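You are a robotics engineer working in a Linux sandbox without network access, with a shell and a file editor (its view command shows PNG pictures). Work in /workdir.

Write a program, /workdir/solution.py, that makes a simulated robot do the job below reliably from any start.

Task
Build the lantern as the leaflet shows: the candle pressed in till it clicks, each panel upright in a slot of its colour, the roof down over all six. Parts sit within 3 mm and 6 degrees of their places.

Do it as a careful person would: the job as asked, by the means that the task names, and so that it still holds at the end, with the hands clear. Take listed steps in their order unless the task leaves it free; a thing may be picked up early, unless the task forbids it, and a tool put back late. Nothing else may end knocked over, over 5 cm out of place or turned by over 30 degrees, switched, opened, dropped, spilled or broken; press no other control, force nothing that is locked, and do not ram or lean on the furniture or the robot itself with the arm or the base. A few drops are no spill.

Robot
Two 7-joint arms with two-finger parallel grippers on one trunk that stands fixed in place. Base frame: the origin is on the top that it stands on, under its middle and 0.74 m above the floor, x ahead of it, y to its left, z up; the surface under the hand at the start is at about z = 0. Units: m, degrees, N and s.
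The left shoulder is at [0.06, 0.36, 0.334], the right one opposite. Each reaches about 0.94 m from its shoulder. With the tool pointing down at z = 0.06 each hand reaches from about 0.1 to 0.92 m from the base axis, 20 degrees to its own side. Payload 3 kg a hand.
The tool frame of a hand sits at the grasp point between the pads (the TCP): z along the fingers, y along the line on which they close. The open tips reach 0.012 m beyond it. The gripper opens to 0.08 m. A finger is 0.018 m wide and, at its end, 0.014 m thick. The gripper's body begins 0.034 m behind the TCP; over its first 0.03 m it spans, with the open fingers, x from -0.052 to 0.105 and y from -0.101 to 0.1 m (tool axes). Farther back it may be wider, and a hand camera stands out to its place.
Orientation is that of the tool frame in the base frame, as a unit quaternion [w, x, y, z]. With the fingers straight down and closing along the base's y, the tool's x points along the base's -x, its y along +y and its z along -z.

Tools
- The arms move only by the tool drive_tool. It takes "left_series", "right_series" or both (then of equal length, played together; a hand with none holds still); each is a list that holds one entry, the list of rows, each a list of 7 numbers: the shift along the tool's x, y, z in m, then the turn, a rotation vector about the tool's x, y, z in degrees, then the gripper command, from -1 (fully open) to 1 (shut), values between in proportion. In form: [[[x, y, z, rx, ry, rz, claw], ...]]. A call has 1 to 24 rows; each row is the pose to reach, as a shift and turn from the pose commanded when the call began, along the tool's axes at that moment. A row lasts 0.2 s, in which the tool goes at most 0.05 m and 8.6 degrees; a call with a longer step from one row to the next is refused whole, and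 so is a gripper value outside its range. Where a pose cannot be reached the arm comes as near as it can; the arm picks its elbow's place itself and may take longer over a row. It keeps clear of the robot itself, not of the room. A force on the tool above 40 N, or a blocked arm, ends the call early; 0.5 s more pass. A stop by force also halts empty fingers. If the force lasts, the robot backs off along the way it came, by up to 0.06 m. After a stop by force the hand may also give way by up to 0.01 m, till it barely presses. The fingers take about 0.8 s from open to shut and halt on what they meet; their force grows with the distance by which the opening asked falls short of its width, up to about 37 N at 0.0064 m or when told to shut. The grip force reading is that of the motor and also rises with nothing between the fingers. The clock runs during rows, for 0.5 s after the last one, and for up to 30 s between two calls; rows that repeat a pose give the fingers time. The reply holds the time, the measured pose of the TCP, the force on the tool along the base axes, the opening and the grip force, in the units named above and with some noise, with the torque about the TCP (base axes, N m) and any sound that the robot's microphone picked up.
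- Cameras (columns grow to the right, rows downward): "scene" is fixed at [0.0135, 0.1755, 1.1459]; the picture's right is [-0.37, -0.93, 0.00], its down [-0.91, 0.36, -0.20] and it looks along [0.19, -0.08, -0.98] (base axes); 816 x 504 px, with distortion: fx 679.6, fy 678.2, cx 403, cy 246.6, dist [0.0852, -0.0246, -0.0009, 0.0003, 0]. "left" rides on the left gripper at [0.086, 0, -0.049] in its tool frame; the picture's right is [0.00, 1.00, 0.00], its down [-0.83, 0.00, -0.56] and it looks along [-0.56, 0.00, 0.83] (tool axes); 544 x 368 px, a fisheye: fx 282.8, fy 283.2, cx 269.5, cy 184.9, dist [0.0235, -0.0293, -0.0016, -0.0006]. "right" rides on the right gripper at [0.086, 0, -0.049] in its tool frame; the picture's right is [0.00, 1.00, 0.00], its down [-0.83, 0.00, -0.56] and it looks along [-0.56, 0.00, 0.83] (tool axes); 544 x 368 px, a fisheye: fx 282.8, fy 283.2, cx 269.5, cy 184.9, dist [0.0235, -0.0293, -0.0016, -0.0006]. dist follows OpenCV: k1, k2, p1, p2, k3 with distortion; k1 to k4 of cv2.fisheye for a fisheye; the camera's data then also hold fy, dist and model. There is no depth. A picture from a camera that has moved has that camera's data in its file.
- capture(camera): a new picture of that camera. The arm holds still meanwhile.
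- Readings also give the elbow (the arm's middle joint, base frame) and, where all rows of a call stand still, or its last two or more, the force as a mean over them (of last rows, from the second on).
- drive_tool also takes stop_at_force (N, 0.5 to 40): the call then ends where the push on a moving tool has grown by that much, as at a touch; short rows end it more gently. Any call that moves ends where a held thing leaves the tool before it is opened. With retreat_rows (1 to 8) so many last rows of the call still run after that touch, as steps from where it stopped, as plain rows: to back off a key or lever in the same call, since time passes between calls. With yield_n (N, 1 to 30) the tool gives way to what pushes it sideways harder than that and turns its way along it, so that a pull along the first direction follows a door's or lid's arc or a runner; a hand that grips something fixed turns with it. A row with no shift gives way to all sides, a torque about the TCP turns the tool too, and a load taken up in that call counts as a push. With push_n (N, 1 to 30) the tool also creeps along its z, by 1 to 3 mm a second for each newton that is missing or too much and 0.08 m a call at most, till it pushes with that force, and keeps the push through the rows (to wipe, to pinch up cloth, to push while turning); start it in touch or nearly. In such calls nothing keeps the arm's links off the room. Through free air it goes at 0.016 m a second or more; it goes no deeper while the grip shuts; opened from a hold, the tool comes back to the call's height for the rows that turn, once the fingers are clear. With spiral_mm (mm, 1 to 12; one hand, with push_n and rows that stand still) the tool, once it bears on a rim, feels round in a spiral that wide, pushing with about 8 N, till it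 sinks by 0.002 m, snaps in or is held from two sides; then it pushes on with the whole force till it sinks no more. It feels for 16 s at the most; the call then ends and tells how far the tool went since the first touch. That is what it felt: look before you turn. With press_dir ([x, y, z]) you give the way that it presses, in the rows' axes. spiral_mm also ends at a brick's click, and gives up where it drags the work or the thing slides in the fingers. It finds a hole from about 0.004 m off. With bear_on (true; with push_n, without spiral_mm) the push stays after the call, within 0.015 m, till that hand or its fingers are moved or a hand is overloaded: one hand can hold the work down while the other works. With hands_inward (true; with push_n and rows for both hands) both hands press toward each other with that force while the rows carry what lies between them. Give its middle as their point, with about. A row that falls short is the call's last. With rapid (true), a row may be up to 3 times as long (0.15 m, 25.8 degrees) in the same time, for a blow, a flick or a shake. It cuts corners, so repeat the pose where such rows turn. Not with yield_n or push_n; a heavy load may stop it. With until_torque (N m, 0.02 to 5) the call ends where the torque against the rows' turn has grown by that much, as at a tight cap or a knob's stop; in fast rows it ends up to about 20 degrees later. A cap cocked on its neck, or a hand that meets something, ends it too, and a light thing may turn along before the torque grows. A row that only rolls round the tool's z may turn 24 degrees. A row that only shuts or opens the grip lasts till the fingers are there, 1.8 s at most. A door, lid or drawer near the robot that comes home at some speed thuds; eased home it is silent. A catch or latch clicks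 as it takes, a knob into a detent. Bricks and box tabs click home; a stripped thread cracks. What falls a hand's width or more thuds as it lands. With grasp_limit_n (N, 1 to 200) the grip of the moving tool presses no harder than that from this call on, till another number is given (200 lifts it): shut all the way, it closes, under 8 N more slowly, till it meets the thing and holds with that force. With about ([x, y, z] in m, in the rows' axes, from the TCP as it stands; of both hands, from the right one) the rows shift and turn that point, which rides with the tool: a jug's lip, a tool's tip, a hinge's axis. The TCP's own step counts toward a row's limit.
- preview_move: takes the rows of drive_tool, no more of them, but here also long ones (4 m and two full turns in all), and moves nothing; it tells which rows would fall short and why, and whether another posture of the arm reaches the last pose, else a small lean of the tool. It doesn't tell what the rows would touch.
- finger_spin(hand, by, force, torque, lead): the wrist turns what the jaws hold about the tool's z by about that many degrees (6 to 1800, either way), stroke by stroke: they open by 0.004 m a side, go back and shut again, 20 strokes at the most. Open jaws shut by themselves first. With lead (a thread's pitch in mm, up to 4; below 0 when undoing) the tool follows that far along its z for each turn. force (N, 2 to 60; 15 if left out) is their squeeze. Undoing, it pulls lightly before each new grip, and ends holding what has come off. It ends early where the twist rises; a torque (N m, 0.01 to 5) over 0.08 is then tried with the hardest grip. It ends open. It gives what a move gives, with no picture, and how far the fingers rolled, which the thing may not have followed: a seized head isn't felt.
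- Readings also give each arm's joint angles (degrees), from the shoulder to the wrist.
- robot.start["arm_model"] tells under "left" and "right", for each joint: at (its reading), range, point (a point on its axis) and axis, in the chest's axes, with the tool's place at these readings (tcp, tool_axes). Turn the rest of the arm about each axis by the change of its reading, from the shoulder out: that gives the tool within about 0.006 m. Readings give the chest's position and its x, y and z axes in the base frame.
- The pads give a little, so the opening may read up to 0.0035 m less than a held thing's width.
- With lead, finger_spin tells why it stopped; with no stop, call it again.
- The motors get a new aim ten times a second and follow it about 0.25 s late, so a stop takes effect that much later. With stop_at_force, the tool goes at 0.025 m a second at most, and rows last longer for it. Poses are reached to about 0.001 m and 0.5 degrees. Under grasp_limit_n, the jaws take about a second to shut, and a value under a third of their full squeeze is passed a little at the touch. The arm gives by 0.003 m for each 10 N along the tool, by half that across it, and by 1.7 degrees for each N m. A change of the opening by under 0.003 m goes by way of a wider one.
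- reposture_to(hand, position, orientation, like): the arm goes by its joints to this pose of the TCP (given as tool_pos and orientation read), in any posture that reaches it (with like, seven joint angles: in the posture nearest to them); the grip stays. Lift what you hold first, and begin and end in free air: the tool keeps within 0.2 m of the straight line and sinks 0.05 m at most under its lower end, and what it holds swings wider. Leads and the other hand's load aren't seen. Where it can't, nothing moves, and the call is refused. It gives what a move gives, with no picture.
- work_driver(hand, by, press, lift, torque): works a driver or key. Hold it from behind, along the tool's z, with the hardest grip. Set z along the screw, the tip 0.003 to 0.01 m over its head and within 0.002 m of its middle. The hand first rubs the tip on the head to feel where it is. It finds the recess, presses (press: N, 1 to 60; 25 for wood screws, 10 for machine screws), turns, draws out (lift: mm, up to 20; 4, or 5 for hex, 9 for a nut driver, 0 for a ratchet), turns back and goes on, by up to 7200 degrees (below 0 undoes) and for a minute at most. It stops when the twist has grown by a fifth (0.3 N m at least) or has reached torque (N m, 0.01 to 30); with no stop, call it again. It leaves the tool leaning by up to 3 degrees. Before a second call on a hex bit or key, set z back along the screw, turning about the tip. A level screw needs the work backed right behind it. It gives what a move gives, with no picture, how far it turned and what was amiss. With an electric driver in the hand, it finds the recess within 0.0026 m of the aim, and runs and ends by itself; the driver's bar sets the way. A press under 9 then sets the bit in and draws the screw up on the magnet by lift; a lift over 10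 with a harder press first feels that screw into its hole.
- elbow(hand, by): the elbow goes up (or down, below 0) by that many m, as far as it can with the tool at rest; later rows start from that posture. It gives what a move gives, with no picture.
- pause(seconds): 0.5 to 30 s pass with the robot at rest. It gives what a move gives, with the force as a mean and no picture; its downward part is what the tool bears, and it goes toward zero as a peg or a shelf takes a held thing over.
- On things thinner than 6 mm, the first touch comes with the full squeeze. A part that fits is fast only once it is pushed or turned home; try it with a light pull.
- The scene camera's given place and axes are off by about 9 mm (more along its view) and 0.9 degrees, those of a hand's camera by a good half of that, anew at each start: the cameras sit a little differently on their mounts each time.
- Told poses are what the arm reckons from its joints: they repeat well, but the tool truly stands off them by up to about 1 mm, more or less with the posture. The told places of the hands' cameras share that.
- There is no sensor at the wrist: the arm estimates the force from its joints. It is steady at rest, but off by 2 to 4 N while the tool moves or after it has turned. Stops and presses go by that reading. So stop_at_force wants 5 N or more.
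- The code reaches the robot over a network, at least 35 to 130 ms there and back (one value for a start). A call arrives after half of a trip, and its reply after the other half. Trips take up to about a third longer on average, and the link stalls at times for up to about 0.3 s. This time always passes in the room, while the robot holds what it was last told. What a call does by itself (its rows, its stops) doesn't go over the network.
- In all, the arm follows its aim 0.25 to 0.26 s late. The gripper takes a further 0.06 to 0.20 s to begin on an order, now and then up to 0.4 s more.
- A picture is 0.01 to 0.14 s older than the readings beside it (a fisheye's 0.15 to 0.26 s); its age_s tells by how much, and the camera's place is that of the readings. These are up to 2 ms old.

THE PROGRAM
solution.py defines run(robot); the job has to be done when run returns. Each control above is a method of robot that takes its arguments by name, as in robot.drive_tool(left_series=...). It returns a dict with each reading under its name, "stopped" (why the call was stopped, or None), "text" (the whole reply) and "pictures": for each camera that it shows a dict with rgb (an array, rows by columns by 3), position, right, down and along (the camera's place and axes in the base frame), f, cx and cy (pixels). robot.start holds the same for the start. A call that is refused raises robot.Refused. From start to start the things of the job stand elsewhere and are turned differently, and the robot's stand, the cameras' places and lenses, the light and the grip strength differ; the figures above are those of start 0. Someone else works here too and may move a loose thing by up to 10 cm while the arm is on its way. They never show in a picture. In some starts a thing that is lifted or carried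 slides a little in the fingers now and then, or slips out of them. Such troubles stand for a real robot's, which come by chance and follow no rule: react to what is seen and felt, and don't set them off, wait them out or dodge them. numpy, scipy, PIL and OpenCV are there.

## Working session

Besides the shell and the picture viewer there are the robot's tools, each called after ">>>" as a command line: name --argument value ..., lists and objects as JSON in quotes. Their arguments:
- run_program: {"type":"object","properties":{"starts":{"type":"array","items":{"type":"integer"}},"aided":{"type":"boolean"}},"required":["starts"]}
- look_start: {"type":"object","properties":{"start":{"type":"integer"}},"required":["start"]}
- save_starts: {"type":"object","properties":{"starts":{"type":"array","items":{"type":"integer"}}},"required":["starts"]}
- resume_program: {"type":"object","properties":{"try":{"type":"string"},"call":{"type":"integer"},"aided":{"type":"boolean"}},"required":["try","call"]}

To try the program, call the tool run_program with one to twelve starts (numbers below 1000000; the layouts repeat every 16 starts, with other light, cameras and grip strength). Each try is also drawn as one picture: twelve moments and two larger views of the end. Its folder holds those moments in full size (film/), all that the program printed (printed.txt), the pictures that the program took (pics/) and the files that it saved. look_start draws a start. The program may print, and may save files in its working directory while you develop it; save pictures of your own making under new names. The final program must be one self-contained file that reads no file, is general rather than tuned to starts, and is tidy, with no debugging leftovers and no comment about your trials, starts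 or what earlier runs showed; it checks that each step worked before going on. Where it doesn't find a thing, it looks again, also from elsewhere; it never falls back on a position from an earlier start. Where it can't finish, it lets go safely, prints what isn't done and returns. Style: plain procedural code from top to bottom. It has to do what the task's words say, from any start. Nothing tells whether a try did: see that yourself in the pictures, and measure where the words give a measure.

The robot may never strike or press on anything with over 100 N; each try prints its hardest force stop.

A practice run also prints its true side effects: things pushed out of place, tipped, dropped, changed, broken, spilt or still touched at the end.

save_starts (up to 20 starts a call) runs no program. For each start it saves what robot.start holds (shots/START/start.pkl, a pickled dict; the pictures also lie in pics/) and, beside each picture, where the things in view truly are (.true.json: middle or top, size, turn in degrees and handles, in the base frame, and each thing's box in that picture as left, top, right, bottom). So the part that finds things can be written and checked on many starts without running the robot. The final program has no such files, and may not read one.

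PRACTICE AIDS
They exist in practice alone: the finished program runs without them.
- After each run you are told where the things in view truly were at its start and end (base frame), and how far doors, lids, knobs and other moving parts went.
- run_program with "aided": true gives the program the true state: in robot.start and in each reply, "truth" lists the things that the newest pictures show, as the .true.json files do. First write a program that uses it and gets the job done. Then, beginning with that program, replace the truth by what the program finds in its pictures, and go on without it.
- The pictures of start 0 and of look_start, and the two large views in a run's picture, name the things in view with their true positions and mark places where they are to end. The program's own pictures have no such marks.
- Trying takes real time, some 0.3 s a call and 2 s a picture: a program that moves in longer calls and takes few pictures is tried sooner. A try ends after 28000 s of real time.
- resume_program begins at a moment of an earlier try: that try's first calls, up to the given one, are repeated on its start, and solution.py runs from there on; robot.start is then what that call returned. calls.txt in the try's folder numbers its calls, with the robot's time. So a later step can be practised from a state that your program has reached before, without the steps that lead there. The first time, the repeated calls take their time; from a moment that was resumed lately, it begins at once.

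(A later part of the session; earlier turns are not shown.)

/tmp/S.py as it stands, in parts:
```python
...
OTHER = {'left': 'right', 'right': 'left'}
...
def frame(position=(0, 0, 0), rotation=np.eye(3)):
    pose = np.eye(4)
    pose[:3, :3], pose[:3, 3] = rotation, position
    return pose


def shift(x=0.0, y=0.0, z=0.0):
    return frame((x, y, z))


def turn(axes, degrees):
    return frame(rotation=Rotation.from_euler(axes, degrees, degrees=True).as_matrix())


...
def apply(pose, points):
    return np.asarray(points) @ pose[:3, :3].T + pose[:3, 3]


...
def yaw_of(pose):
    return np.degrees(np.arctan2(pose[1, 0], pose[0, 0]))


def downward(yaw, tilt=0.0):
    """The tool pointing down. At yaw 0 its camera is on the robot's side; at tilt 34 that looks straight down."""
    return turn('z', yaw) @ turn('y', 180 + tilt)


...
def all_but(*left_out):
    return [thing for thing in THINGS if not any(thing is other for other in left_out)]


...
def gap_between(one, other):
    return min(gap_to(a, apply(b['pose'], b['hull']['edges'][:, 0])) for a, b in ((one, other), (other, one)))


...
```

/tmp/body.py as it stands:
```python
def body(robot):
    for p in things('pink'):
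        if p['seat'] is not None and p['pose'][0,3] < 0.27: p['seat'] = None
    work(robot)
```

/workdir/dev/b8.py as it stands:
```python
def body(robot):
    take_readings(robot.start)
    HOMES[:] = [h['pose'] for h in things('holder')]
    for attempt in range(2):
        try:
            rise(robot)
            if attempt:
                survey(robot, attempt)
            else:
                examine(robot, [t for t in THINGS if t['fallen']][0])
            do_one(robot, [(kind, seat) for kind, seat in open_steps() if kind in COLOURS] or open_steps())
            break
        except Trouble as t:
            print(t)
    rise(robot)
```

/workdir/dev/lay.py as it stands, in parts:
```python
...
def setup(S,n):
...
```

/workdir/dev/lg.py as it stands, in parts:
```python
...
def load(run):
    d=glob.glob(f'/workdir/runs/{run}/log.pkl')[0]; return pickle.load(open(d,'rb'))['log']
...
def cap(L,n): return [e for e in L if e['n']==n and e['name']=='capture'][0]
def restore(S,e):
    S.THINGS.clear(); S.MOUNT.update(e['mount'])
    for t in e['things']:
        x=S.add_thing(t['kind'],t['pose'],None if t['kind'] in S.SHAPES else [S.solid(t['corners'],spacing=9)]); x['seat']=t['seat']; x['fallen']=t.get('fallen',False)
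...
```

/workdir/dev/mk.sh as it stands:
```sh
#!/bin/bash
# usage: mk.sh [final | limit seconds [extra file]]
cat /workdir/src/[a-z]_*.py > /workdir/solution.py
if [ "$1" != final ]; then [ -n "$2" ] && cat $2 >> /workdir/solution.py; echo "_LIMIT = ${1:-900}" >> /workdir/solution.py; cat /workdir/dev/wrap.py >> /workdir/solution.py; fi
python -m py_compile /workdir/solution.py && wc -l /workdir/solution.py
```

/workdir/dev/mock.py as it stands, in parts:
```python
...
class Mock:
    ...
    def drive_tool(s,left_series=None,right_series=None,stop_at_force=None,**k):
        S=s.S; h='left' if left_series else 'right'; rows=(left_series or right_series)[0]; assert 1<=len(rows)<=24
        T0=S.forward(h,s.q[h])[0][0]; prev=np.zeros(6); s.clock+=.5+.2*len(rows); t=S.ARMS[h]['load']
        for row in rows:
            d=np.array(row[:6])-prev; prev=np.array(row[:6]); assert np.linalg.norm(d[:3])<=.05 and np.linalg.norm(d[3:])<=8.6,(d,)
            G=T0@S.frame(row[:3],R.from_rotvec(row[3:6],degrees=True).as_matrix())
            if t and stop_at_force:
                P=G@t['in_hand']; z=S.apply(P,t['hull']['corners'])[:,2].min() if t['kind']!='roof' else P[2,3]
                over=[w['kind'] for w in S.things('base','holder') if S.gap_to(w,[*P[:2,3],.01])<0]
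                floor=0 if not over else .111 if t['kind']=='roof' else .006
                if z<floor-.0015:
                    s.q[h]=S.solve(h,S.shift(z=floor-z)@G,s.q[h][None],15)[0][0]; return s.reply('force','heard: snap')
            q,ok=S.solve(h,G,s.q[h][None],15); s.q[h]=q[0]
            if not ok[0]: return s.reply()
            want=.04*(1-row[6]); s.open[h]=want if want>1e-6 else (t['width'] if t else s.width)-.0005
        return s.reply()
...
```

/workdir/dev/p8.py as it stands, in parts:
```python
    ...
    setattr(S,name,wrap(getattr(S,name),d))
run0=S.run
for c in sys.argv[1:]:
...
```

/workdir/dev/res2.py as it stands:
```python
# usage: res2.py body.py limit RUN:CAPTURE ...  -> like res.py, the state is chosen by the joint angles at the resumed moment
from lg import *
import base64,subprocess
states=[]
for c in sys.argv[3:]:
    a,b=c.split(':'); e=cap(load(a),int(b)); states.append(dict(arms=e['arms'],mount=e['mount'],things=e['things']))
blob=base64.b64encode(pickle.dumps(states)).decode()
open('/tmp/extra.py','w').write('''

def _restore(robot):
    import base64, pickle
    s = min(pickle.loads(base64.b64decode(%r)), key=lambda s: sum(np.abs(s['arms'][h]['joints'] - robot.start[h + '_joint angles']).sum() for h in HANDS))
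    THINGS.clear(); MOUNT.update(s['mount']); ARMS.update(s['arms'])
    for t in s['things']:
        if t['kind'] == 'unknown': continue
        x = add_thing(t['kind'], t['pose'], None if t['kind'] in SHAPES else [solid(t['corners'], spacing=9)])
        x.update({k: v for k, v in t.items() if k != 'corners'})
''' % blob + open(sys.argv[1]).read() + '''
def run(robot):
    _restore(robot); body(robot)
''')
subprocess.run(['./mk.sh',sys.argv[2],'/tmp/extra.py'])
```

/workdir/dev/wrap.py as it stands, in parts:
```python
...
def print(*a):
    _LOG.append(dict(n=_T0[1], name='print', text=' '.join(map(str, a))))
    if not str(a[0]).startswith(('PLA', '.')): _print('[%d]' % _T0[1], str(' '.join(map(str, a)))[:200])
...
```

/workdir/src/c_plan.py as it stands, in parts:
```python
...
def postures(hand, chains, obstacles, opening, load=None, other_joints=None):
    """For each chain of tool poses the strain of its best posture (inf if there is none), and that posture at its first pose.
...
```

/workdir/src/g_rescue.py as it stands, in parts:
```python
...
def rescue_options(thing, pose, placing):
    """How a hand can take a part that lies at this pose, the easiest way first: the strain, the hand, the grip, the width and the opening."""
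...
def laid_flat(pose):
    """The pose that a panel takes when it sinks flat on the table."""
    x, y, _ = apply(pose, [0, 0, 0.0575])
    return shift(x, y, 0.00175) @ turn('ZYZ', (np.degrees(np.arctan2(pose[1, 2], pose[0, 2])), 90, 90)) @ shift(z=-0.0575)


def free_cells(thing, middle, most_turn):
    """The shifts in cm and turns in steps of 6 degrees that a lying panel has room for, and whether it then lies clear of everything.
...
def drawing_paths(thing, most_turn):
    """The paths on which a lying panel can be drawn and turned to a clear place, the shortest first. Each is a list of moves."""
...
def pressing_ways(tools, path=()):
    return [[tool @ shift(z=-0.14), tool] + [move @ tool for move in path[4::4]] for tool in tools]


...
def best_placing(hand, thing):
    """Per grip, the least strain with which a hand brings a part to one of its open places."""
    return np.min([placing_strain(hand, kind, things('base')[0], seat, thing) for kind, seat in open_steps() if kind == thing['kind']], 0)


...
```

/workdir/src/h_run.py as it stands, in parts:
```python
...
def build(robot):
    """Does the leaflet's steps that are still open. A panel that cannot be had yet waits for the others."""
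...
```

```bash
cd /workdir/dev; python lg.py 041_start30 26 84 | cut -c1-220 | head -90
```

```text
26 drive l [0.2813, -0.1538, 0.1701] F [-0.8, -0.1, -1.7] op 0.0494 t 374.5  
26    >> PLAN examine orange [0.184 0.061 0.003]
27 repos l [0.2355, -0.07, 0.1343] F [0.5, -0.3, -1.7] op 0.0494 t 376.4  
28 pause r [0.2915, -0.7821, 0.2576] F [0.7, 1.8, -3.0] op 0.0799 t 377.5  
29 capture left
30 repos l [0.2099, -0.0239, 0.1564] F [1.4, -1.8, -1.8] op 0.0494 t 382.8  
31 pause r [0.2915, -0.7822, 0.2576] F [0.2, 0.0, -2.7] op 0.0799 t 384.0  
32 capture left
33 repos l [0.2358, 0.0285, 0.1516] F [-1.0, -2.2, -0.6] op 0.0494 t 387.3  
34 pause r [0.2915, -0.7822, 0.2576] F [-1.1, 0.9, -2.7] op 0.0799 t 388.4  
35 capture left
35    fit ['orange'] [183.   60.9   2.9] 9.8 d [-1.2 -2.9 -1.5] [-1.1  0.3  0.2] [0.64 1.   0.92]
35    >> PLAN draw orange left 0 to [ 0.157 -0.025] 10
36 drive l [0.2357, 0.0285, 0.1514] F [-0.8, 0.1, -0.6] op 0.0 t 401.1  
37 repos l [0.2397, -0.023, 0.2045] F [-0.1, -0.2, -2.2] op 0.0 t 403.7  
38 repos l [0.2297, -0.0718, 0.1567] F [2.1, -0.9, -1.8] op 0.0 t 405.8  
39 drive l [0.2002, -0.0361, 0.025] F [-2.5, -0.8, 0.8] op 0.0 t 412.2  
40 drive l [0.1994, -0.0358, 0.0185] F [1.6, -0.1, 1.6] op 0.0 t 413.5 stopped in row 4 (left hand): the force on the tool changed by as much as was asked; the commanded pose now lies on the row's line, as far along as t
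41 drive l [0.1994, -0.0358, 0.0185] F [-0.9, 0.4, 0.8] op 0.0 t 414.6 stopped in row 2 (left hand): the force on the tool changed by as much as was asked; the commanded pose now lies on the row's line, as far along as t
42 drive l [0.1971, -0.0467, 0.0189] F [-0.1, 0.2, -1.5] op 0.0 t 416.2 stopped in row 5 (left hand): the force on the tool passed its limit at 40 N (the readings are from after the stop); the commanded pose is now the m
43 drive l [0.1968, -0.0462, 0.0288] F [0.5, -0.8, -1.7] op 0.0 t 417.2  stops so far: 1, the hardest at 40 N
44 drive l [0.2187, -0.0717, 0.1229] F [-0.4, 0.2, -1.3] op 0.0 t 418.9  stops so far: 1, the hardest at 40 N
44    >> PLAN examine orange [ 0.157 -0.025  0.002]
45 repos l [0.5355, 0.3652, 0.2692] F [-0.7, 0.3, -1.5] op 0.0 t 421.5  stops so far: 1, the hardest at 40 N
46 repos l [0.2278, 0.7772, 0.2911] F [-2.1, 1.4, -2.7] op 0.0 t 423.4  stops so far: 1, the hardest at 40 N
47 repos r [0.4888, -0.3273, 0.2972] F [-0.8, -0.7, -1.4] op 0.0799 t 426.2  stops so far: 1, the hardest at 40 N
48 repos r [0.183, -0.0533, 0.1554] F [0.0, -0.4, -1.3] op 0.0799 t 428.7  stops so far: 1, the hardest at 40 N
49 pause r [0.1833, -0.0533, 0.1555] F [-0.3, -1.2, -1.7] op 0.0799 t 429.8  stops so far: 1, the hardest at 40 N
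50 capture right
51 repos r [0.1962, -0.0301, 0.1926] F [-0.3, -0.6, 0.4] op 0.0799 t 433.4  stops so far: 1, the hardest at 40 N
52 repos r [0.2095, -0.0069, 0.1333] F [-0.7, -0.4, 2.3] op 0.0799 t 436.4  stops so far: 1, the hardest at 40 N
53 pause r [0.2094, -0.007, 0.1334] F [-0.5, 0.4, 1.9] op 0.0799 t 437.5  stops so far: 1, the hardest at 40 N
54 capture right
55 repos r [0.2535, -0.0817, 0.1338] F [-1.4, 1.1, 1.3] op 0.0799 t 439.4  stops so far: 1, the hardest at 40 N
56 pause r [0.2532, -0.0814, 0.1336] F [-0.8, 0.5, 1.5] op 0.0799 t 440.5  stops so far: 1, the hardest at 40 N
57 capture right
57    fit ['orange'] [179.2  49.8   2.4] -170.0 d [-0.   1.  -0.2] [-0.  -0.3 -1.6] [0.99 0.95 0.87]
57    >> PLAN draw orange left 0 to [ 0.154 -0.036] 10
58 repos r [0.5012, -0.3563, 0.2738] F [-1.6, 1.5, 0.6] op 0.0799 t 455.4  stops so far: 1, the hardest at 40 N
59 repos r [0.2911, -0.7817, 0.2576] F [-1.1, 1.2, -3.8] op 0.0799 t 457.9  stops so far: 1, the hardest at 40 N
60 repos l [0.5299, 0.3619, 0.3006] F [-1.1, 2.2, -3.2] op 0.0 t 460.6  stops so far: 1, the hardest at 40 N
61 repos l [0.2258, -0.0843, 0.2047] F [0.0, -0.9, -1.1] op 0.0 t 462.4  stops so far: 1, the hardest at 40 N
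62 repos l [0.227, -0.083, 0.1567] F [-0.4, -1.5, -2.2] op 0.0 t 464.1  stops so far: 1, the hardest at 40 N
63 drive l [0.1959, -0.0461, 0.0238] F [0.0, -0.2, -0.2] op 0.0 t 470.7  stops so far: 1, the hardest at 40 N
64 drive l [0.1961, -0.0462, 0.019] F [0.9, 1.3, 1.3] op 0.0 t 472.0 stopped in row 3 (left hand): the force on the tool changed by as much as was asked; the commanded pose now lies on the row's line, as far along as the
65 drive l [0.1962, -0.0462, 0.0189] F [-0.2, -0.6, 1.6] op 0.0 t 473.1 stopped in row 2 (left hand): the force on the tool changed by as much as was asked; the commanded pose now lies on the row's line, as far along as 
66 drive l [0.1707, -0.1326, 0.0188] F [0.2, 3.1, 8.0] op 0.0 t 478.5  stops so far: 1, the hardest at 40 N
67 drive l [0.1698, -0.1319, 0.0253] F [-0.6, -0.7, -1.1] op 0.0 t 479.4  stops so far: 1, the hardest at 40 N
68 drive l [0.1918, -0.158, 0.1205] F [0.0, 0.6, -1.1] op 0.0 t 481.0  stops so far: 1, the hardest at 40 N
68    >> PLAN examine orange [ 0.154 -0.036  0.002]
69 repos l [0.5337, 0.3402, 0.3807] F [-1.2, 0.9, -1.1] op 0.0 t 484.4  stops so far: 1, the hardest at 40 N
70 repos l [0.2301, 0.7778, 0.2914] F [-3.0, 1.4, -1.3] op 0.0 t 487.1  stops so far: 1, the hardest at 40 N
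71 repos r [0.4832, -0.3254, 0.2932] F [0.2, -1.5, -1.2] op 0.0799 t 489.5  stops so far: 1, the hardest at 40 N
72 repos r [0.1796, -0.0646, 0.156] F [1.3, -0.5, -0.8] op 0.0799 t 492.1  stops so far: 1, the hardest at 40 N
73 pause r [0.1799, -0.0647, 0.156] F [0.2, -0.5, -0.7] op 0.0799 t 493.4  stops so far: 1, the hardest at 40 N
74 capture right
75 repos r [0.1933, -0.0407, 0.1929] F [-0.6, -1.2, 0.0] op 0.0799 t 497.2  stops so far: 1, the hardest at 40 N
76 repos r [0.2066, -0.018, 0.1336] F [-0.4, -0.2, 2.0] op 0.0799 t 500.1  stops so far: 1, the hardest at 40 N
77 pause r [0.2066, -0.018, 0.1335] F [-0.9, 0.8, 2.5] op 0.0799 t 501.2  stops so far: 1, the hardest at 40 N
78 capture right
79 repos r [0.2497, -0.0923, 0.1332] F [-1.4, 0.7, 0.3] op 0.0799 t 503.1  stops so far: 1, the hardest at 40 N
80 pause r [0.2497, -0.0921, 0.1332] F [-1.4, 0.7, 2.2] op 0.0799 t 504.2  stops so far: 1, the hardest at 40 N
81 capture right
81    fit ['orange'] [154.  -34.9   2.2] -169.9 d [1.1 2.7 1.5] [ 1.  -0.8 -1.8] [0.98 0.95 0.57]
81    >> PLAN pick orange left [-0.    -0.01   0.045] 0.054
82 drive l [0.2299, 0.778, 0.2914] F [-2.3, 0.8, -0.6] op 0.0645 t 507.8  stops so far: 1, the hardest at 40 N
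83 repos r [0.4953, -0.3562, 0.2689] F [-0.3, 2.1, 1.0] op 0.0799 t 510.3  stops so far: 1, the hardest at 40 N
84 repos r [0.2906, -0.7818, 0.2574] F [0.4, 2.0, -2.0] op 0.0799 t 512.8  stops so far: 1, the hardest at 40 N
```

View /workdir/runs/041_start30/film.png

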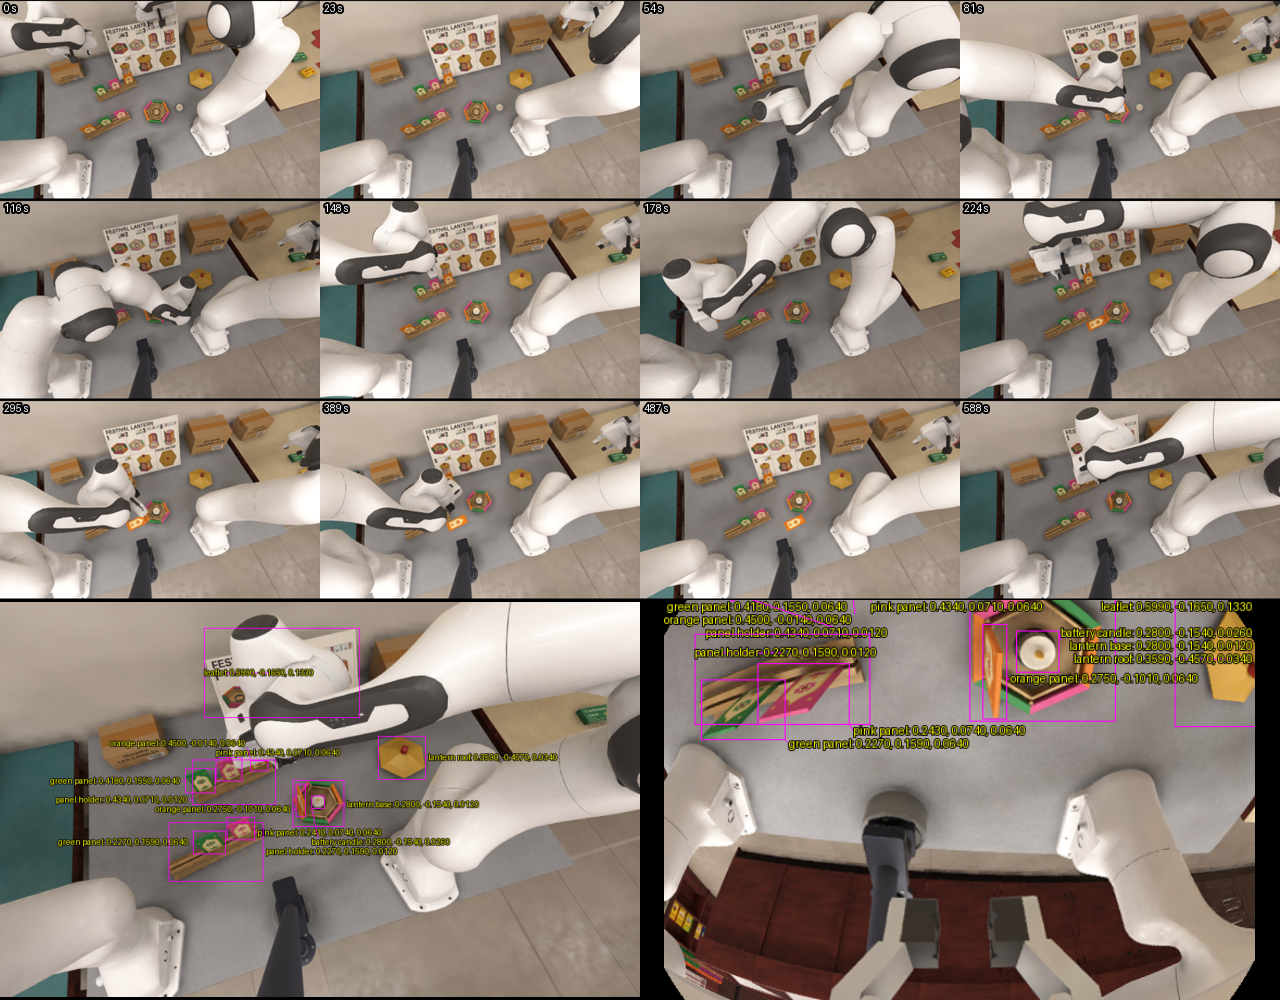

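```bash
cd /workdir/dev; python lg.py 041_start30 84 125 | cut -c1-200 | sed 's/stops so far.*//' | head -60; python - <<'E'
from lg import *
L=load('041_start30')
for e in L:
    if e.get('n') in (41,42,66) and 'reply' in e: print(e['n'],e['reply']['left_joint angles'],e['odd'])
E
```

```text
84 repos r [0.2906, -0.7818, 0.2574] F [0.4, 2.0, -2.0] op 0.0799 t 512.8  
85 repos l [0.4182, 0.6325, 0.3753] F [-1.7, 1.0, -0.9] op 0.0645 t 515.6  
86 repos l [0.5075, 0.3939, 0.3934] F [-1.2, 0.0, -0.1] op 0.0645 t 517.7  
87 repos l [0.453, 0.1281, 0.193] F [-1.3, -0.7, -0.2] op 0.0645 t 519.8  
88 repos l [0.1614, -0.0794, 0.1583] F [-0.9, 0.6, 0.0] op 0.0645 t 521.6  
89 drive l [0.1624, -0.0796, 0.0619] F [0.6, 1.5, 1.5] op 0.0645 t 526.3  
90 pause r [0.2909, -0.7819, 0.2573] F [-1.2, 0.9, -3.3] op 0.0799 t 527.4  
91 capture left
91    fit ['orange'] [154.3 -36.    2.2] -169.9 d [-0.1 -0.   1.2] [0. 0. 0.] [1.]
92 drive l [0.1623, -0.0801, 0.0322] F [-0.6, -0.9, 0.0] op 0.0645 t 529.7  
93 drive l [0.1623, -0.081, 0.0123] F [-1.2, 0.4, 3.2] op 0.0643 t 531.8  
94 drive l [0.1625, -0.0815, 0.0126] F [-1.3, 0.7, -1.4] op 0.0527 t 532.7 stopped in row 1 (left hand): the force on the tool passed its limit at 40 N (the readings are from after the stop); the comm
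95 drive l [0.1622, -0.0795, 0.0623] F [-0.2, 0.2, -3.0] op 0.0527 t 534.7  
96 drive l [0.1623, -0.0801, 0.1577] F [-1.3, 0.8, -2.1] op 0.0527 t 536.5  
97 drive r [0.291, -0.7819, 0.2573] F [-1.6, 1.2, -2.9] op 0.0243 t 538.1  
98 repos l [0.2907, 0.0359, 0.2831] F [1.1, -0.9, -3.2] op 0.0527 t 543.3  
99 repos l [0.3602, 0.0399, 0.3399] F [-2.2, 2.2, -3.6] op 0.0527 t 545.9  
100 pause r [0.291, -0.7818, 0.2572] F [-1.4, 1.8, -3.1] op 0.0243 t 547.0  
101 capture left
101    fit ['orange'] [371.   46.2 295.1] 120.2 d [0.1 1.4 0. ] [ 0.1 -0.  -0.1] [0.78]
101    >> .held orange [0.0001 0.0014 0.    ] 0.2
102 repos r [0.5267, -0.3806, 0.3857] F [-1.1, -0.6, -0.3] op 0.0243 t 549.6  
103 repos r [0.3027, -0.0069, 0.4424] F [0.9, -0.8, 0.5] op 0.0243 t 552.0  
104 drive r [0.3277, 0.0206, 0.3828] F [-1.8, -0.1, 1.1] op 0.0243 t 555.6  
105 drive r [0.3276, 0.0205, 0.3828] F [-2.2, -1.2, 1.2] op 0.0035 t 556.8  
106 drive l [0.3602, 0.0398, 0.3397] F [-1.7, 2.3, -2.5] op 0.0648 t 557.8  
107 drive l [0.4053, 0.0658, 0.3704] F [-2.9, 1.9, -2.0] op 0.0648 t 559.5  
108 repos l [0.4116, 0.2636, 0.414] F [-1.0, 0.5, -1.2] op 0.0648 t 561.6  
109 repos l [0.4124, 0.5547, 0.3742] F [-0.7, 1.2, -2.2] op 0.0648 t 563.5  
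110 repos l [0.2292, 0.7776, 0.2917] F [0.6, -0.5, -2.0] op 0.0648 t 565.2  
111 repos r [0.2724, -0.0741, 0.2466] F [-0.3, 0.8, 2.6] op 0.0035 t 567.9  
112 drive r [0.272, -0.074, 0.152] F [-0.2, -0.7, 0.0] op 0.0035 t 572.6  
113 pause r [0.2721, -0.074, 0.1521] F [-0.7, -0.5, -0.6] op 0.0035 t 573.7  
114 capture right
114    fit ['orange'] [272.  -73.4  50.6] -174.1 d [ 0.  -0.5  0. ] [ 0. -0.  0.] [0.55]
114    fit ['orange'] [271.9 -73.4  50.4] -174.1 d [ 0.   0.1 -0. ] [ 0. -0.  0.] [0.56]
114    >> .held orange [ 0.0001 -0.0005 -0.0002] 0.1
114    fit ['base'] [ 280.5 -152.5    0. ] 126.1 d [ 0.9 -0.7 -0. ] [-0.  -0.   0.2] [0.82]
115 drive r [0.2744, -0.101, 0.1378] F [0.1, 1.7, 0.1] op 0.0035 t 576.2  
116 drive r [0.2758, -0.1011, 0.1288] F [-0.3, -1.8, -0.3] op 0.0035 t 577.6  
117 drive r [0.2755, -0.1006, 0.1081] F [-0.2, -0.1, 1.1] op 0.0035 t 580.1 stopped in row 9 (right hand): the force on the tool changed by as much as was asked; the commanded pose now lies on the row
118 drive r [0.2755, -0.1006, 0.108] F [-0.3, 0.2, 0.8] op 0.0165 t 581.4  
119 drive r [0.2741, -0.1014, 0.1377] F [0.0, 0.3, -2.3] op 0.0165 t 582.5  
120 drive r [0.2727, -0.073, 0.1516] F [-0.1, -0.1, -1.1] op 0.0165 t 583.5  
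121 pause r [0.2728, -0.0731, 0.1517] F [-0.2, 0.2, -1.7] op 0.0165 t 584.6  
122 capture right
122    fit ['base'] [ 280.3 -152.2    0. ] 126.1 d [ 0.3 -0.1 -0. ] [-0. -0.  0.] [0.83]
122    fit ['orange'] [ 275.  -100.3    7. ] -174.0 d [-0.2 -0.   1. ] [ 0.  -0.4 -0.1] [0.66]
123 drive r [0.2723, -0.0732, 0.1727] F [0.5, 1.1, -1.4] op 0.0165 t 586.0  
124 drive r [0.2725, -0.0734, 0.2998] F [0.2, 0.5, -0.8] op 0.0165 t 587.6  
41 [64.3, 25.5, 4.4, 137.1, 7.2, 36.9, 11.9] ["stopped in row 2 (left hand): the force on the tool changed by as much as was asked; the commanded pose now lies on the row's line, as far along as the tool got"]
42 [64.6, 26.2, 4.8, 135.6, 7.3, 37.1, 12.5] ['stops so far: 1, the hardest at 40 N', 'stopped in row 5 (left hand): the force on the tool passed its limit at 40 N (the readings are from after the stop); the commanded pose is now the measured one']
66 [69.5, 33.9, 5.6, 120.3, 7.4, 44.7, 18.6] ['stops so far: 1, the hardest at 40 N']
```

```bash
cd /workdir/dev; cat > /tmp/t16.py <<'E'
import sys; sys.path.insert(0,'/workdir/dev')
from p2 import *
from lg import load,cap,restore
S=build()
L=load('039_start16'); n=567
setup(S,0); restore(S,cap(L,n)); f=[x for x in L if x['n']==n and x['name']=='fit']
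t=[t for t in S.THINGS if t['fallen']][0]; t['pose']=f[-1]['pose']
np.set_printoptions(precision=3,suppress=True)
print(t['pose'],S.apply(t['pose'],t['shape'][0]['corners']))
for o in S.THINGS: print(o['kind'],o['pose'][:3,3],round(S.yaw_of(o['pose'])),o['seat'] is not None, round(S.gap_between(t,o),3) if o is not t else '')
flat=S.laid_flat(t['pose']); middle=S.shift(*S.apply(flat,[0,0,.0575])[:2])@S.turn('z',S.yaw_of(flat))
cells,clear=S.free_cells(t,middle,0); print(len(cells),clear.sum())
for y in range(22,-23,-1): print(''.join('O' if (x,y)==(0,0) else ('#' if not ((cells[:,0]==x)&(cells[:,1]==y)).any() else '.' if clear[(cells[:,0]==x)&(cells[:,1]==y)][0] else '+') for x in range(-22,23)))
ps=list(S.drawing_paths(t,0)); print(len(ps))
placing={h:S.best_placing(h,t) for h in S.HANDS}; placing={h:np.minimum(placing[h],placing[S.OTHER[h]].min()+25) for h in S.HANDS}
presses=np.array([S.frame(S.apply(t['pose'],[0,0,.0575])+[0,0,.022])@S.downward(S.yaw_of(flat)+yaw,tilt) for tilt in (0,20,-20,38,-38,55) for yaw in range(0,360,30)])
for h in S.HANDS: print(h,np.isfinite(S.postures(h,S.pressing_ways(presses),S.all_but(t),0)[0]).sum())
print([(round(p[-1][0,3],2),round(p[-1][1,3],2),len(S.rescue_options(t,p[-1]@flat,placing))) for p in ps[:60]])
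E
OMP_NUM_THREADS=1 python /tmp/t16.py
```

```text
[[-0.897 -0.439 -0.043  0.346]
 [-0.039 -0.018  0.999  0.199]
 [-0.439  0.898 -0.001  0.014]
 [ 0.     0.     0.     1.   ]] [[0.371 0.2   0.025]
 [0.366 0.315 0.025]
 [0.37  0.2   0.028]
 [0.365 0.315 0.028]
 [0.323 0.198 0.001]
 [0.318 0.313 0.001]
 [0.321 0.198 0.004]
 [0.316 0.313 0.004]]
candle [0.354 0.045 0.006] -18 True 0.135
green [0.398 0.073 0.006] -58 True 0.095
green [0.31  0.017 0.006] 122 True 0.119
pink [ 0.357 -0.007  0.006] 2 True 0.205
pink [0.352 0.097 0.006] 2 True 0.1
orange [0.401 0.021 0.006] -118 True 0.118
leaflet [0.508 0.05  0.   ] 2 False 0.106
base [ 0.354  0.045 -0.   ] 2 False 0.089
roof [ 0.337 -0.39  -0.   ] 20 False 0.392
holder [ 0.279  0.287 -0.   ] 79 False 0.004
holder [ 0.376  0.339 -0.   ] 92 False 0.001
carton [0. 0. 0.] 0 False 0.181
carton [0. 0. 0.] 0 False 0.51
orange [0.346 0.199 0.014] -177 False 
633 557
#########+..#####################............
#########+..#####################............
#########+..#####################............
#########+..#####################............
#########+..#####################............
#########+..#####################............
#########+..#####################............
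#########+..######################+..........
#########+..+########################........
#########+...########################........
#########+....#######################........
#########+....#######################........
#########....++######################........
#########....+#######################........
#########....+########++.############........
#########....+########+++############........
#########....+########++#############........
#########....+########++#############........
#########....+########++#############......+#
#########....+########++#############.....###
#########....+########+##############...#####
#########....+########+##############...#####
#########....+########O#############+..######
#########....+######################..#######
#########....+######################..#######
#########....+######################.+#######
#########....+#####################+.########
#########....+#####################..########
.............+#####################..########
.............+#####################..########
.............+####################+..########
##...........+####################...########
##...........+####################...########
##...........+####################...########
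##...........+####################...########
##...........+###################....########
##...........+###################....########
##...........+###################....########
##...........+###################....########
##...........+##################+....########
##...........+##################.....########
##...........+##################.....########
##...........+##################.....+#######
##...........+#################+......#######
##...........+#########+.+.#.++.......#######
1
left 42
right 45
[(np.float64(-0.02), np.float64(-0.08), 0)]
```

```bash
cd /workdir/dev; sed -e "s/^run0=S.run/_d=S.drag\ndef dd(r,h,o):\n    import traceback; t=[t for t in S.THINGS if t['fallen']][0]; print('DRAG',h['pose'][:2,3].round(3),round(S.yaw_of(h['pose'])),(o@h['pose'])[:2,3].round(3),round(S.yaw_of(o@h['pose'])),[f.name for f in traceback.extract_stack()][-5:-1],t['pose'][:3,3].round(3),t['pose'][2,1].round(2)); x=_d(r,h,o); print(x); return x\nS.drag=dd/" p8.py > p9.py; OMP_NUM_THREADS=1 timeout 280 python p9.py 039_start16:567
```

```text
DRAG [0.376 0.339] 92 [0.406 0.341] 92 ['clear_around', '<genexpr>', 'drag_to_best', '<genexpr>'] [0.346 0.199 0.014] 0.9
True
DRAG [0.279 0.287] 79 [0.249 0.292] 91 ['clear_around', '<genexpr>', 'drag_to_best', '<genexpr>'] [0.346 0.199 0.002] 1.0
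True
DRAG [0.275 0.288] 81 [0.245 0.292] 93 ['clear_around', '<genexpr>', 'drag_to_best', '<genexpr>'] [0.346 0.199 0.002] 1.0
True
039_start16:567 built 6 45 s 349 MB ['drag holder [0.03 0.  ]', 'drag holder [-0.03  0.01]', 'drag holder [-0.03  0.  ]', 'neither hand can get the orange panel', 'neither hand can get the orange panel', 'Not done: the orange panel, the roof.']
```

```bash
cd /workdir/dev; sed -i "s/            if t and stop_at_force:/            if t and stop_at_force and t['kind']!='holder':/" mock.py; OMP_NUM_THREADS=1 timeout 280 python p9.py 039_start16:567 039_start16:142
```

```text
DRAG [0.376 0.339] 92 [0.406 0.341] 92 ['clear_around', '<genexpr>', 'drag_to_best', '<genexpr>'] [0.346 0.199 0.014] 0.9
True
039_start16:567 built 8 30 s 391 MB ['drag holder [0.03 0.  ]', 'draw 0.07 0.03', 'pick']
DRAG [0.279 0.287] 80 [0.249 0.292] 92 ['clear_around', '<genexpr>', 'drag_to_best', '<genexpr>'] [0.347 0.199 0.015] -0.89
True
DRAG [0.376 0.339] 92 [0.406 0.34 ] 92 ['clear_around', '<genexpr>', 'drag_to_best', '<genexpr>'] [0.347 0.199 0.015] -0.89
True
039_start16:142 built 8 39 s 406 MB ['drag holder [-0.03  0.01]', 'drag holder [0.03 0.  ]', 'draw 0 0.22', 'pick']
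```

```bash
cd /workdir/dev; python res2.py b8.py 500 039_start16:309; grep -nE "^(30[7-9]|310) " ../runs/039_start16/calls.txt
```

```text
1770 /workdir/solution.py
307:307 559.0 s reposture_to
308:308 560.1 s pause
309:309 560.2 s capture
310:310 565.0 s drive_tool
```

>>> resume_program --try "039_start16" --call 309 --aided true

```text
start 16: the program ran to its end; ended at 795 s after 134 calls; force stops 0; side effects: none; picture: runs/042_start16/film.png
truly, at the start (base frame, m): lantern base middle [0.354, 0.044, 0.012], turned -178.0 degrees; pink panel middle [0.252, 0.201, 0.064], turned -88.0 degrees; orange panel middle [0.247, 0.373, 0.064], turned -88.0 degrees; green panel middle [0.374, 0.426, 0.064], turned -89.0 degrees; pink panel middle [0.376, 0.34, 0.064], turned -89.0 degrees; orange panel middle [0.378, 0.254, 0.064], turned -89.0 degrees; green panel middle [0.25, 0.287, 0.064], turned -88.0 degrees; lantern roof middle [0.337, -0.39, 0.034], turned 140.0 degrees; leaflet middle [0.603, 0.052, 0.133], turned -87.0 degrees; candle carton middle [0.64, 0.485, 0.035], turned -84.0 degrees; panel holder middle [0.376, 0.34, 0.012], turned -89.0 degrees; panel holder middle [0.25, 0.287, 0.012], turned -88.0 degrees
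truly, at the end (base frame, m): lantern base middle [0.354, 0.045, 0.012], turned -178.0 degrees; pink panel middle [0.352, 0.098, 0.064], turned -178.0 degrees; orange panel middle [0.401, 0.021, 0.064], turned 63.0 degrees; green panel middle [0.399, 0.074, 0.064], turned 122.0 degrees; pink panel middle [0.356, -0.007, 0.064], turned -178.0 degrees; orange panel middle [0.308, 0.48, 0.006], turned 1.0 degrees; green panel middle [0.31, 0.017, 0.064], turned -58.0 degrees; lantern roof middle [0.337, -0.39, 0.034], turned 140.0 degrees; battery candle middle [0.354, 0.045, 0.026], turned -177.0 degrees; panel holder middle [0.345, 0.555, 0.012], turned -81.0 degrees; saffron box middle [0.2, -0.945, 0.01], turned -82.0 degrees; cardamom box middle [0.32, -0.965, 0.01], turned -96.0 degrees; panel holder middle [0.265, 0.291, 0.012], turned -101.0 degrees; candle carton middle [0.64, 0.485, 0.035], turned -84.0 degrees
[93] neither hand can get the orange panel
[133] neither hand can get the orange panel
calls 134 wall 212 began 19:41:46 built 6
```

```bash
cd /workdir/dev; python lg.py 042_start16 1 95 | cut -c1-170 | grep -v " pause \| repos \| capture" | head -70
```

```text
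1 drive l [0.3869, 0.3312, 0.3004] F [-0.3, 2.6, -0.3] op 0.08 t 561.8  
1    >> PLAN examine orange [0.346 0.199 0.016]
11    fit ['orange'] [346.4 199.3  14.3] 2.5 d [ 1.2 -0.5  1.8] [-1.4 -2.7 -1.5] [0.65 0.82 0.62]
11    >> PLAN drag holder [0.03  0.001]
12 drive r [0.2292, -0.7777, 0.2921] F [-2.2, 3.0, 0.0] op 0.045 t 582.8  
19 drive r [0.3762, 0.3387, 0.0689] F [1.8, -0.3, -1.4] op 0.045 t 600.3  
21    fit ['holder'] [376.2 339.3  -0. ] 92.4 d [-0.1 -0.6 -0. ] [-0.  0.  0.] [0.62]
22 drive r [0.3763, 0.3393, 0.0527] F [1.0, 0.7, 0.1] op 0.045 t 603.0  
23 drive r [0.3766, 0.339, 0.0224] F [-2.9, -1.0, -0.7] op 0.045 t 605.0  
24 drive r [0.3766, 0.339, 0.0225] F [-3.2, -1.1, 0.2] op 0.0237 t 606.0  
25 drive r [0.4065, 0.3407, 0.0226] F [0.0, 0.4, 1.3] op 0.0237 t 608.0  
26 drive r [0.4062, 0.3409, 0.0238] F [0.0, 0.8, 0.8] op 0.0357 t 609.0  
27 drive r [0.4061, 0.3407, 0.0685] F [0.9, 2.3, 0.9] op 0.0357 t 610.6  
29    fit ['holder'] [406.4 342.   -0.4] 92.5 d [ 1.3  0.1 -0. ] [0.  0.  0.1] [0.57]
30 drive r [0.4053, 0.3405, 0.17] F [0.8, 0.4, 1.2] op 0.0357 t 613.1  
30    >> PLAN examine orange [0.346 0.199 0.014]
45    fit ['orange'] [354.7 203.    5.5] -6.7 d [0.5 0.7 1.7] [-0.7 -0.4  3.3] [0.96 0.43 0.76]
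45    >> PLAN drag holder [-0.029  0.006]
45    >> PLAN drag holder [-0.015  0.003]
46 drive r [0.23, -0.7779, 0.2921] F [-1.3, 0.1, -0.8] op 0.0447 t 644.0  
51 drive r [0.2796, 0.2866, 0.0679] F [-0.1, -0.1, -0.7] op 0.0447 t 658.7  
53    fit ['holder'] [279.3 286.7  -0. ] 79.0 d [ 0.2 -0.3 -0. ] [-0. -0. -0.] [0.67]
54 drive r [0.2794, 0.2869, 0.0528] F [-0.3, 0.8, 1.1] op 0.0447 t 661.5  
55 drive r [0.2793, 0.2862, 0.0233] F [0.9, -0.7, -1.1] op 0.0447 t 663.4  
56 drive r [0.2793, 0.2863, 0.0233] F [1.1, -0.2, -0.1] op 0.0236 t 664.4  
57 drive r [0.2653, 0.2902, 0.0233] F [-0.1, -0.3, 2.3] op 0.0236 t 666.0  
58 drive r [0.2649, 0.2897, 0.0225] F [-0.1, 0.1, -0.5] op 0.0366 t 667.5  
59 drive r [0.2648, 0.2897, 0.0683] F [0.0, 1.0, -0.2] op 0.0366 t 669.1  
61    fit ['holder'] [265.1 290.6   0.3] 78.5 d [ 0.4  0.2 -0. ] [-0.   0.  -0.2] [0.67]
62 drive r [0.2649, 0.2892, 0.1699] F [0.3, 0.8, -1.1] op 0.0366 t 671.6  
62    >> PLAN examine orange [0.355 0.203 0.006]
76    fit ['orange'] [354.8 203.    5.5] 173.3 d [-0.4 -0.5  0.1] [1.  0.4 2.9] [1.   0.48 0.74]
76    >> PLAN draw orange left 0 to [0.301 0.431] 173
77 drive l [0.4045, 0.3345, 0.1385] F [-0.3, 1.5, -1.3] op 0.0 t 702.4  
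79 drive l [0.362, 0.2608, 0.0282] F [0.0, 1.4, 0.4] op 0.0 t 710.5  
80 drive l [0.3623, 0.2607, 0.0233] F [-0.1, 0.7, 1.1] op 0.0 t 711.7 stopped in row 3 (left hand): the force on the tool changed by as much as was asked; the commanded p
81 drive l [0.3623, 0.2607, 0.0233] F [0.5, -0.4, 1.1] op 0.0 t 712.6 stopped in row 2 (left hand): the force on the tool changed by as much as was asked; the commanded p
82 drive l [0.3082, 0.4882, 0.023] F [1.9, -3.1, 5.9] op 0.0 t 718.1  
83 drive l [0.307, 0.4885, 0.0314] F [-1.4, -0.8, -0.6] op 0.0 t 719.0  
84 drive l [0.3384, 0.5026, 0.1253] F [0.5, -2.1, 0.4] op 0.0 t 720.6  
84    >> PLAN examine orange [0.301 0.431 0.002]
93    fit ['orange'] [308.2 423.    5.6] 0.6 d [0.5 0.4 3.1] [ 0.4 -0.8 -0.3] [0.55 0.94 1.  ]
93    >> neither hand can get the orange panel
94 drive l [0.3348, 0.471, 0.2994] F [1.4, -2.8, 1.2] op 0.0 t 735.9  
95 drive l [0.3351, 0.4713, 0.3] F [0.6, -3.2, 1.9] op 0.0794 t 737.5  
```

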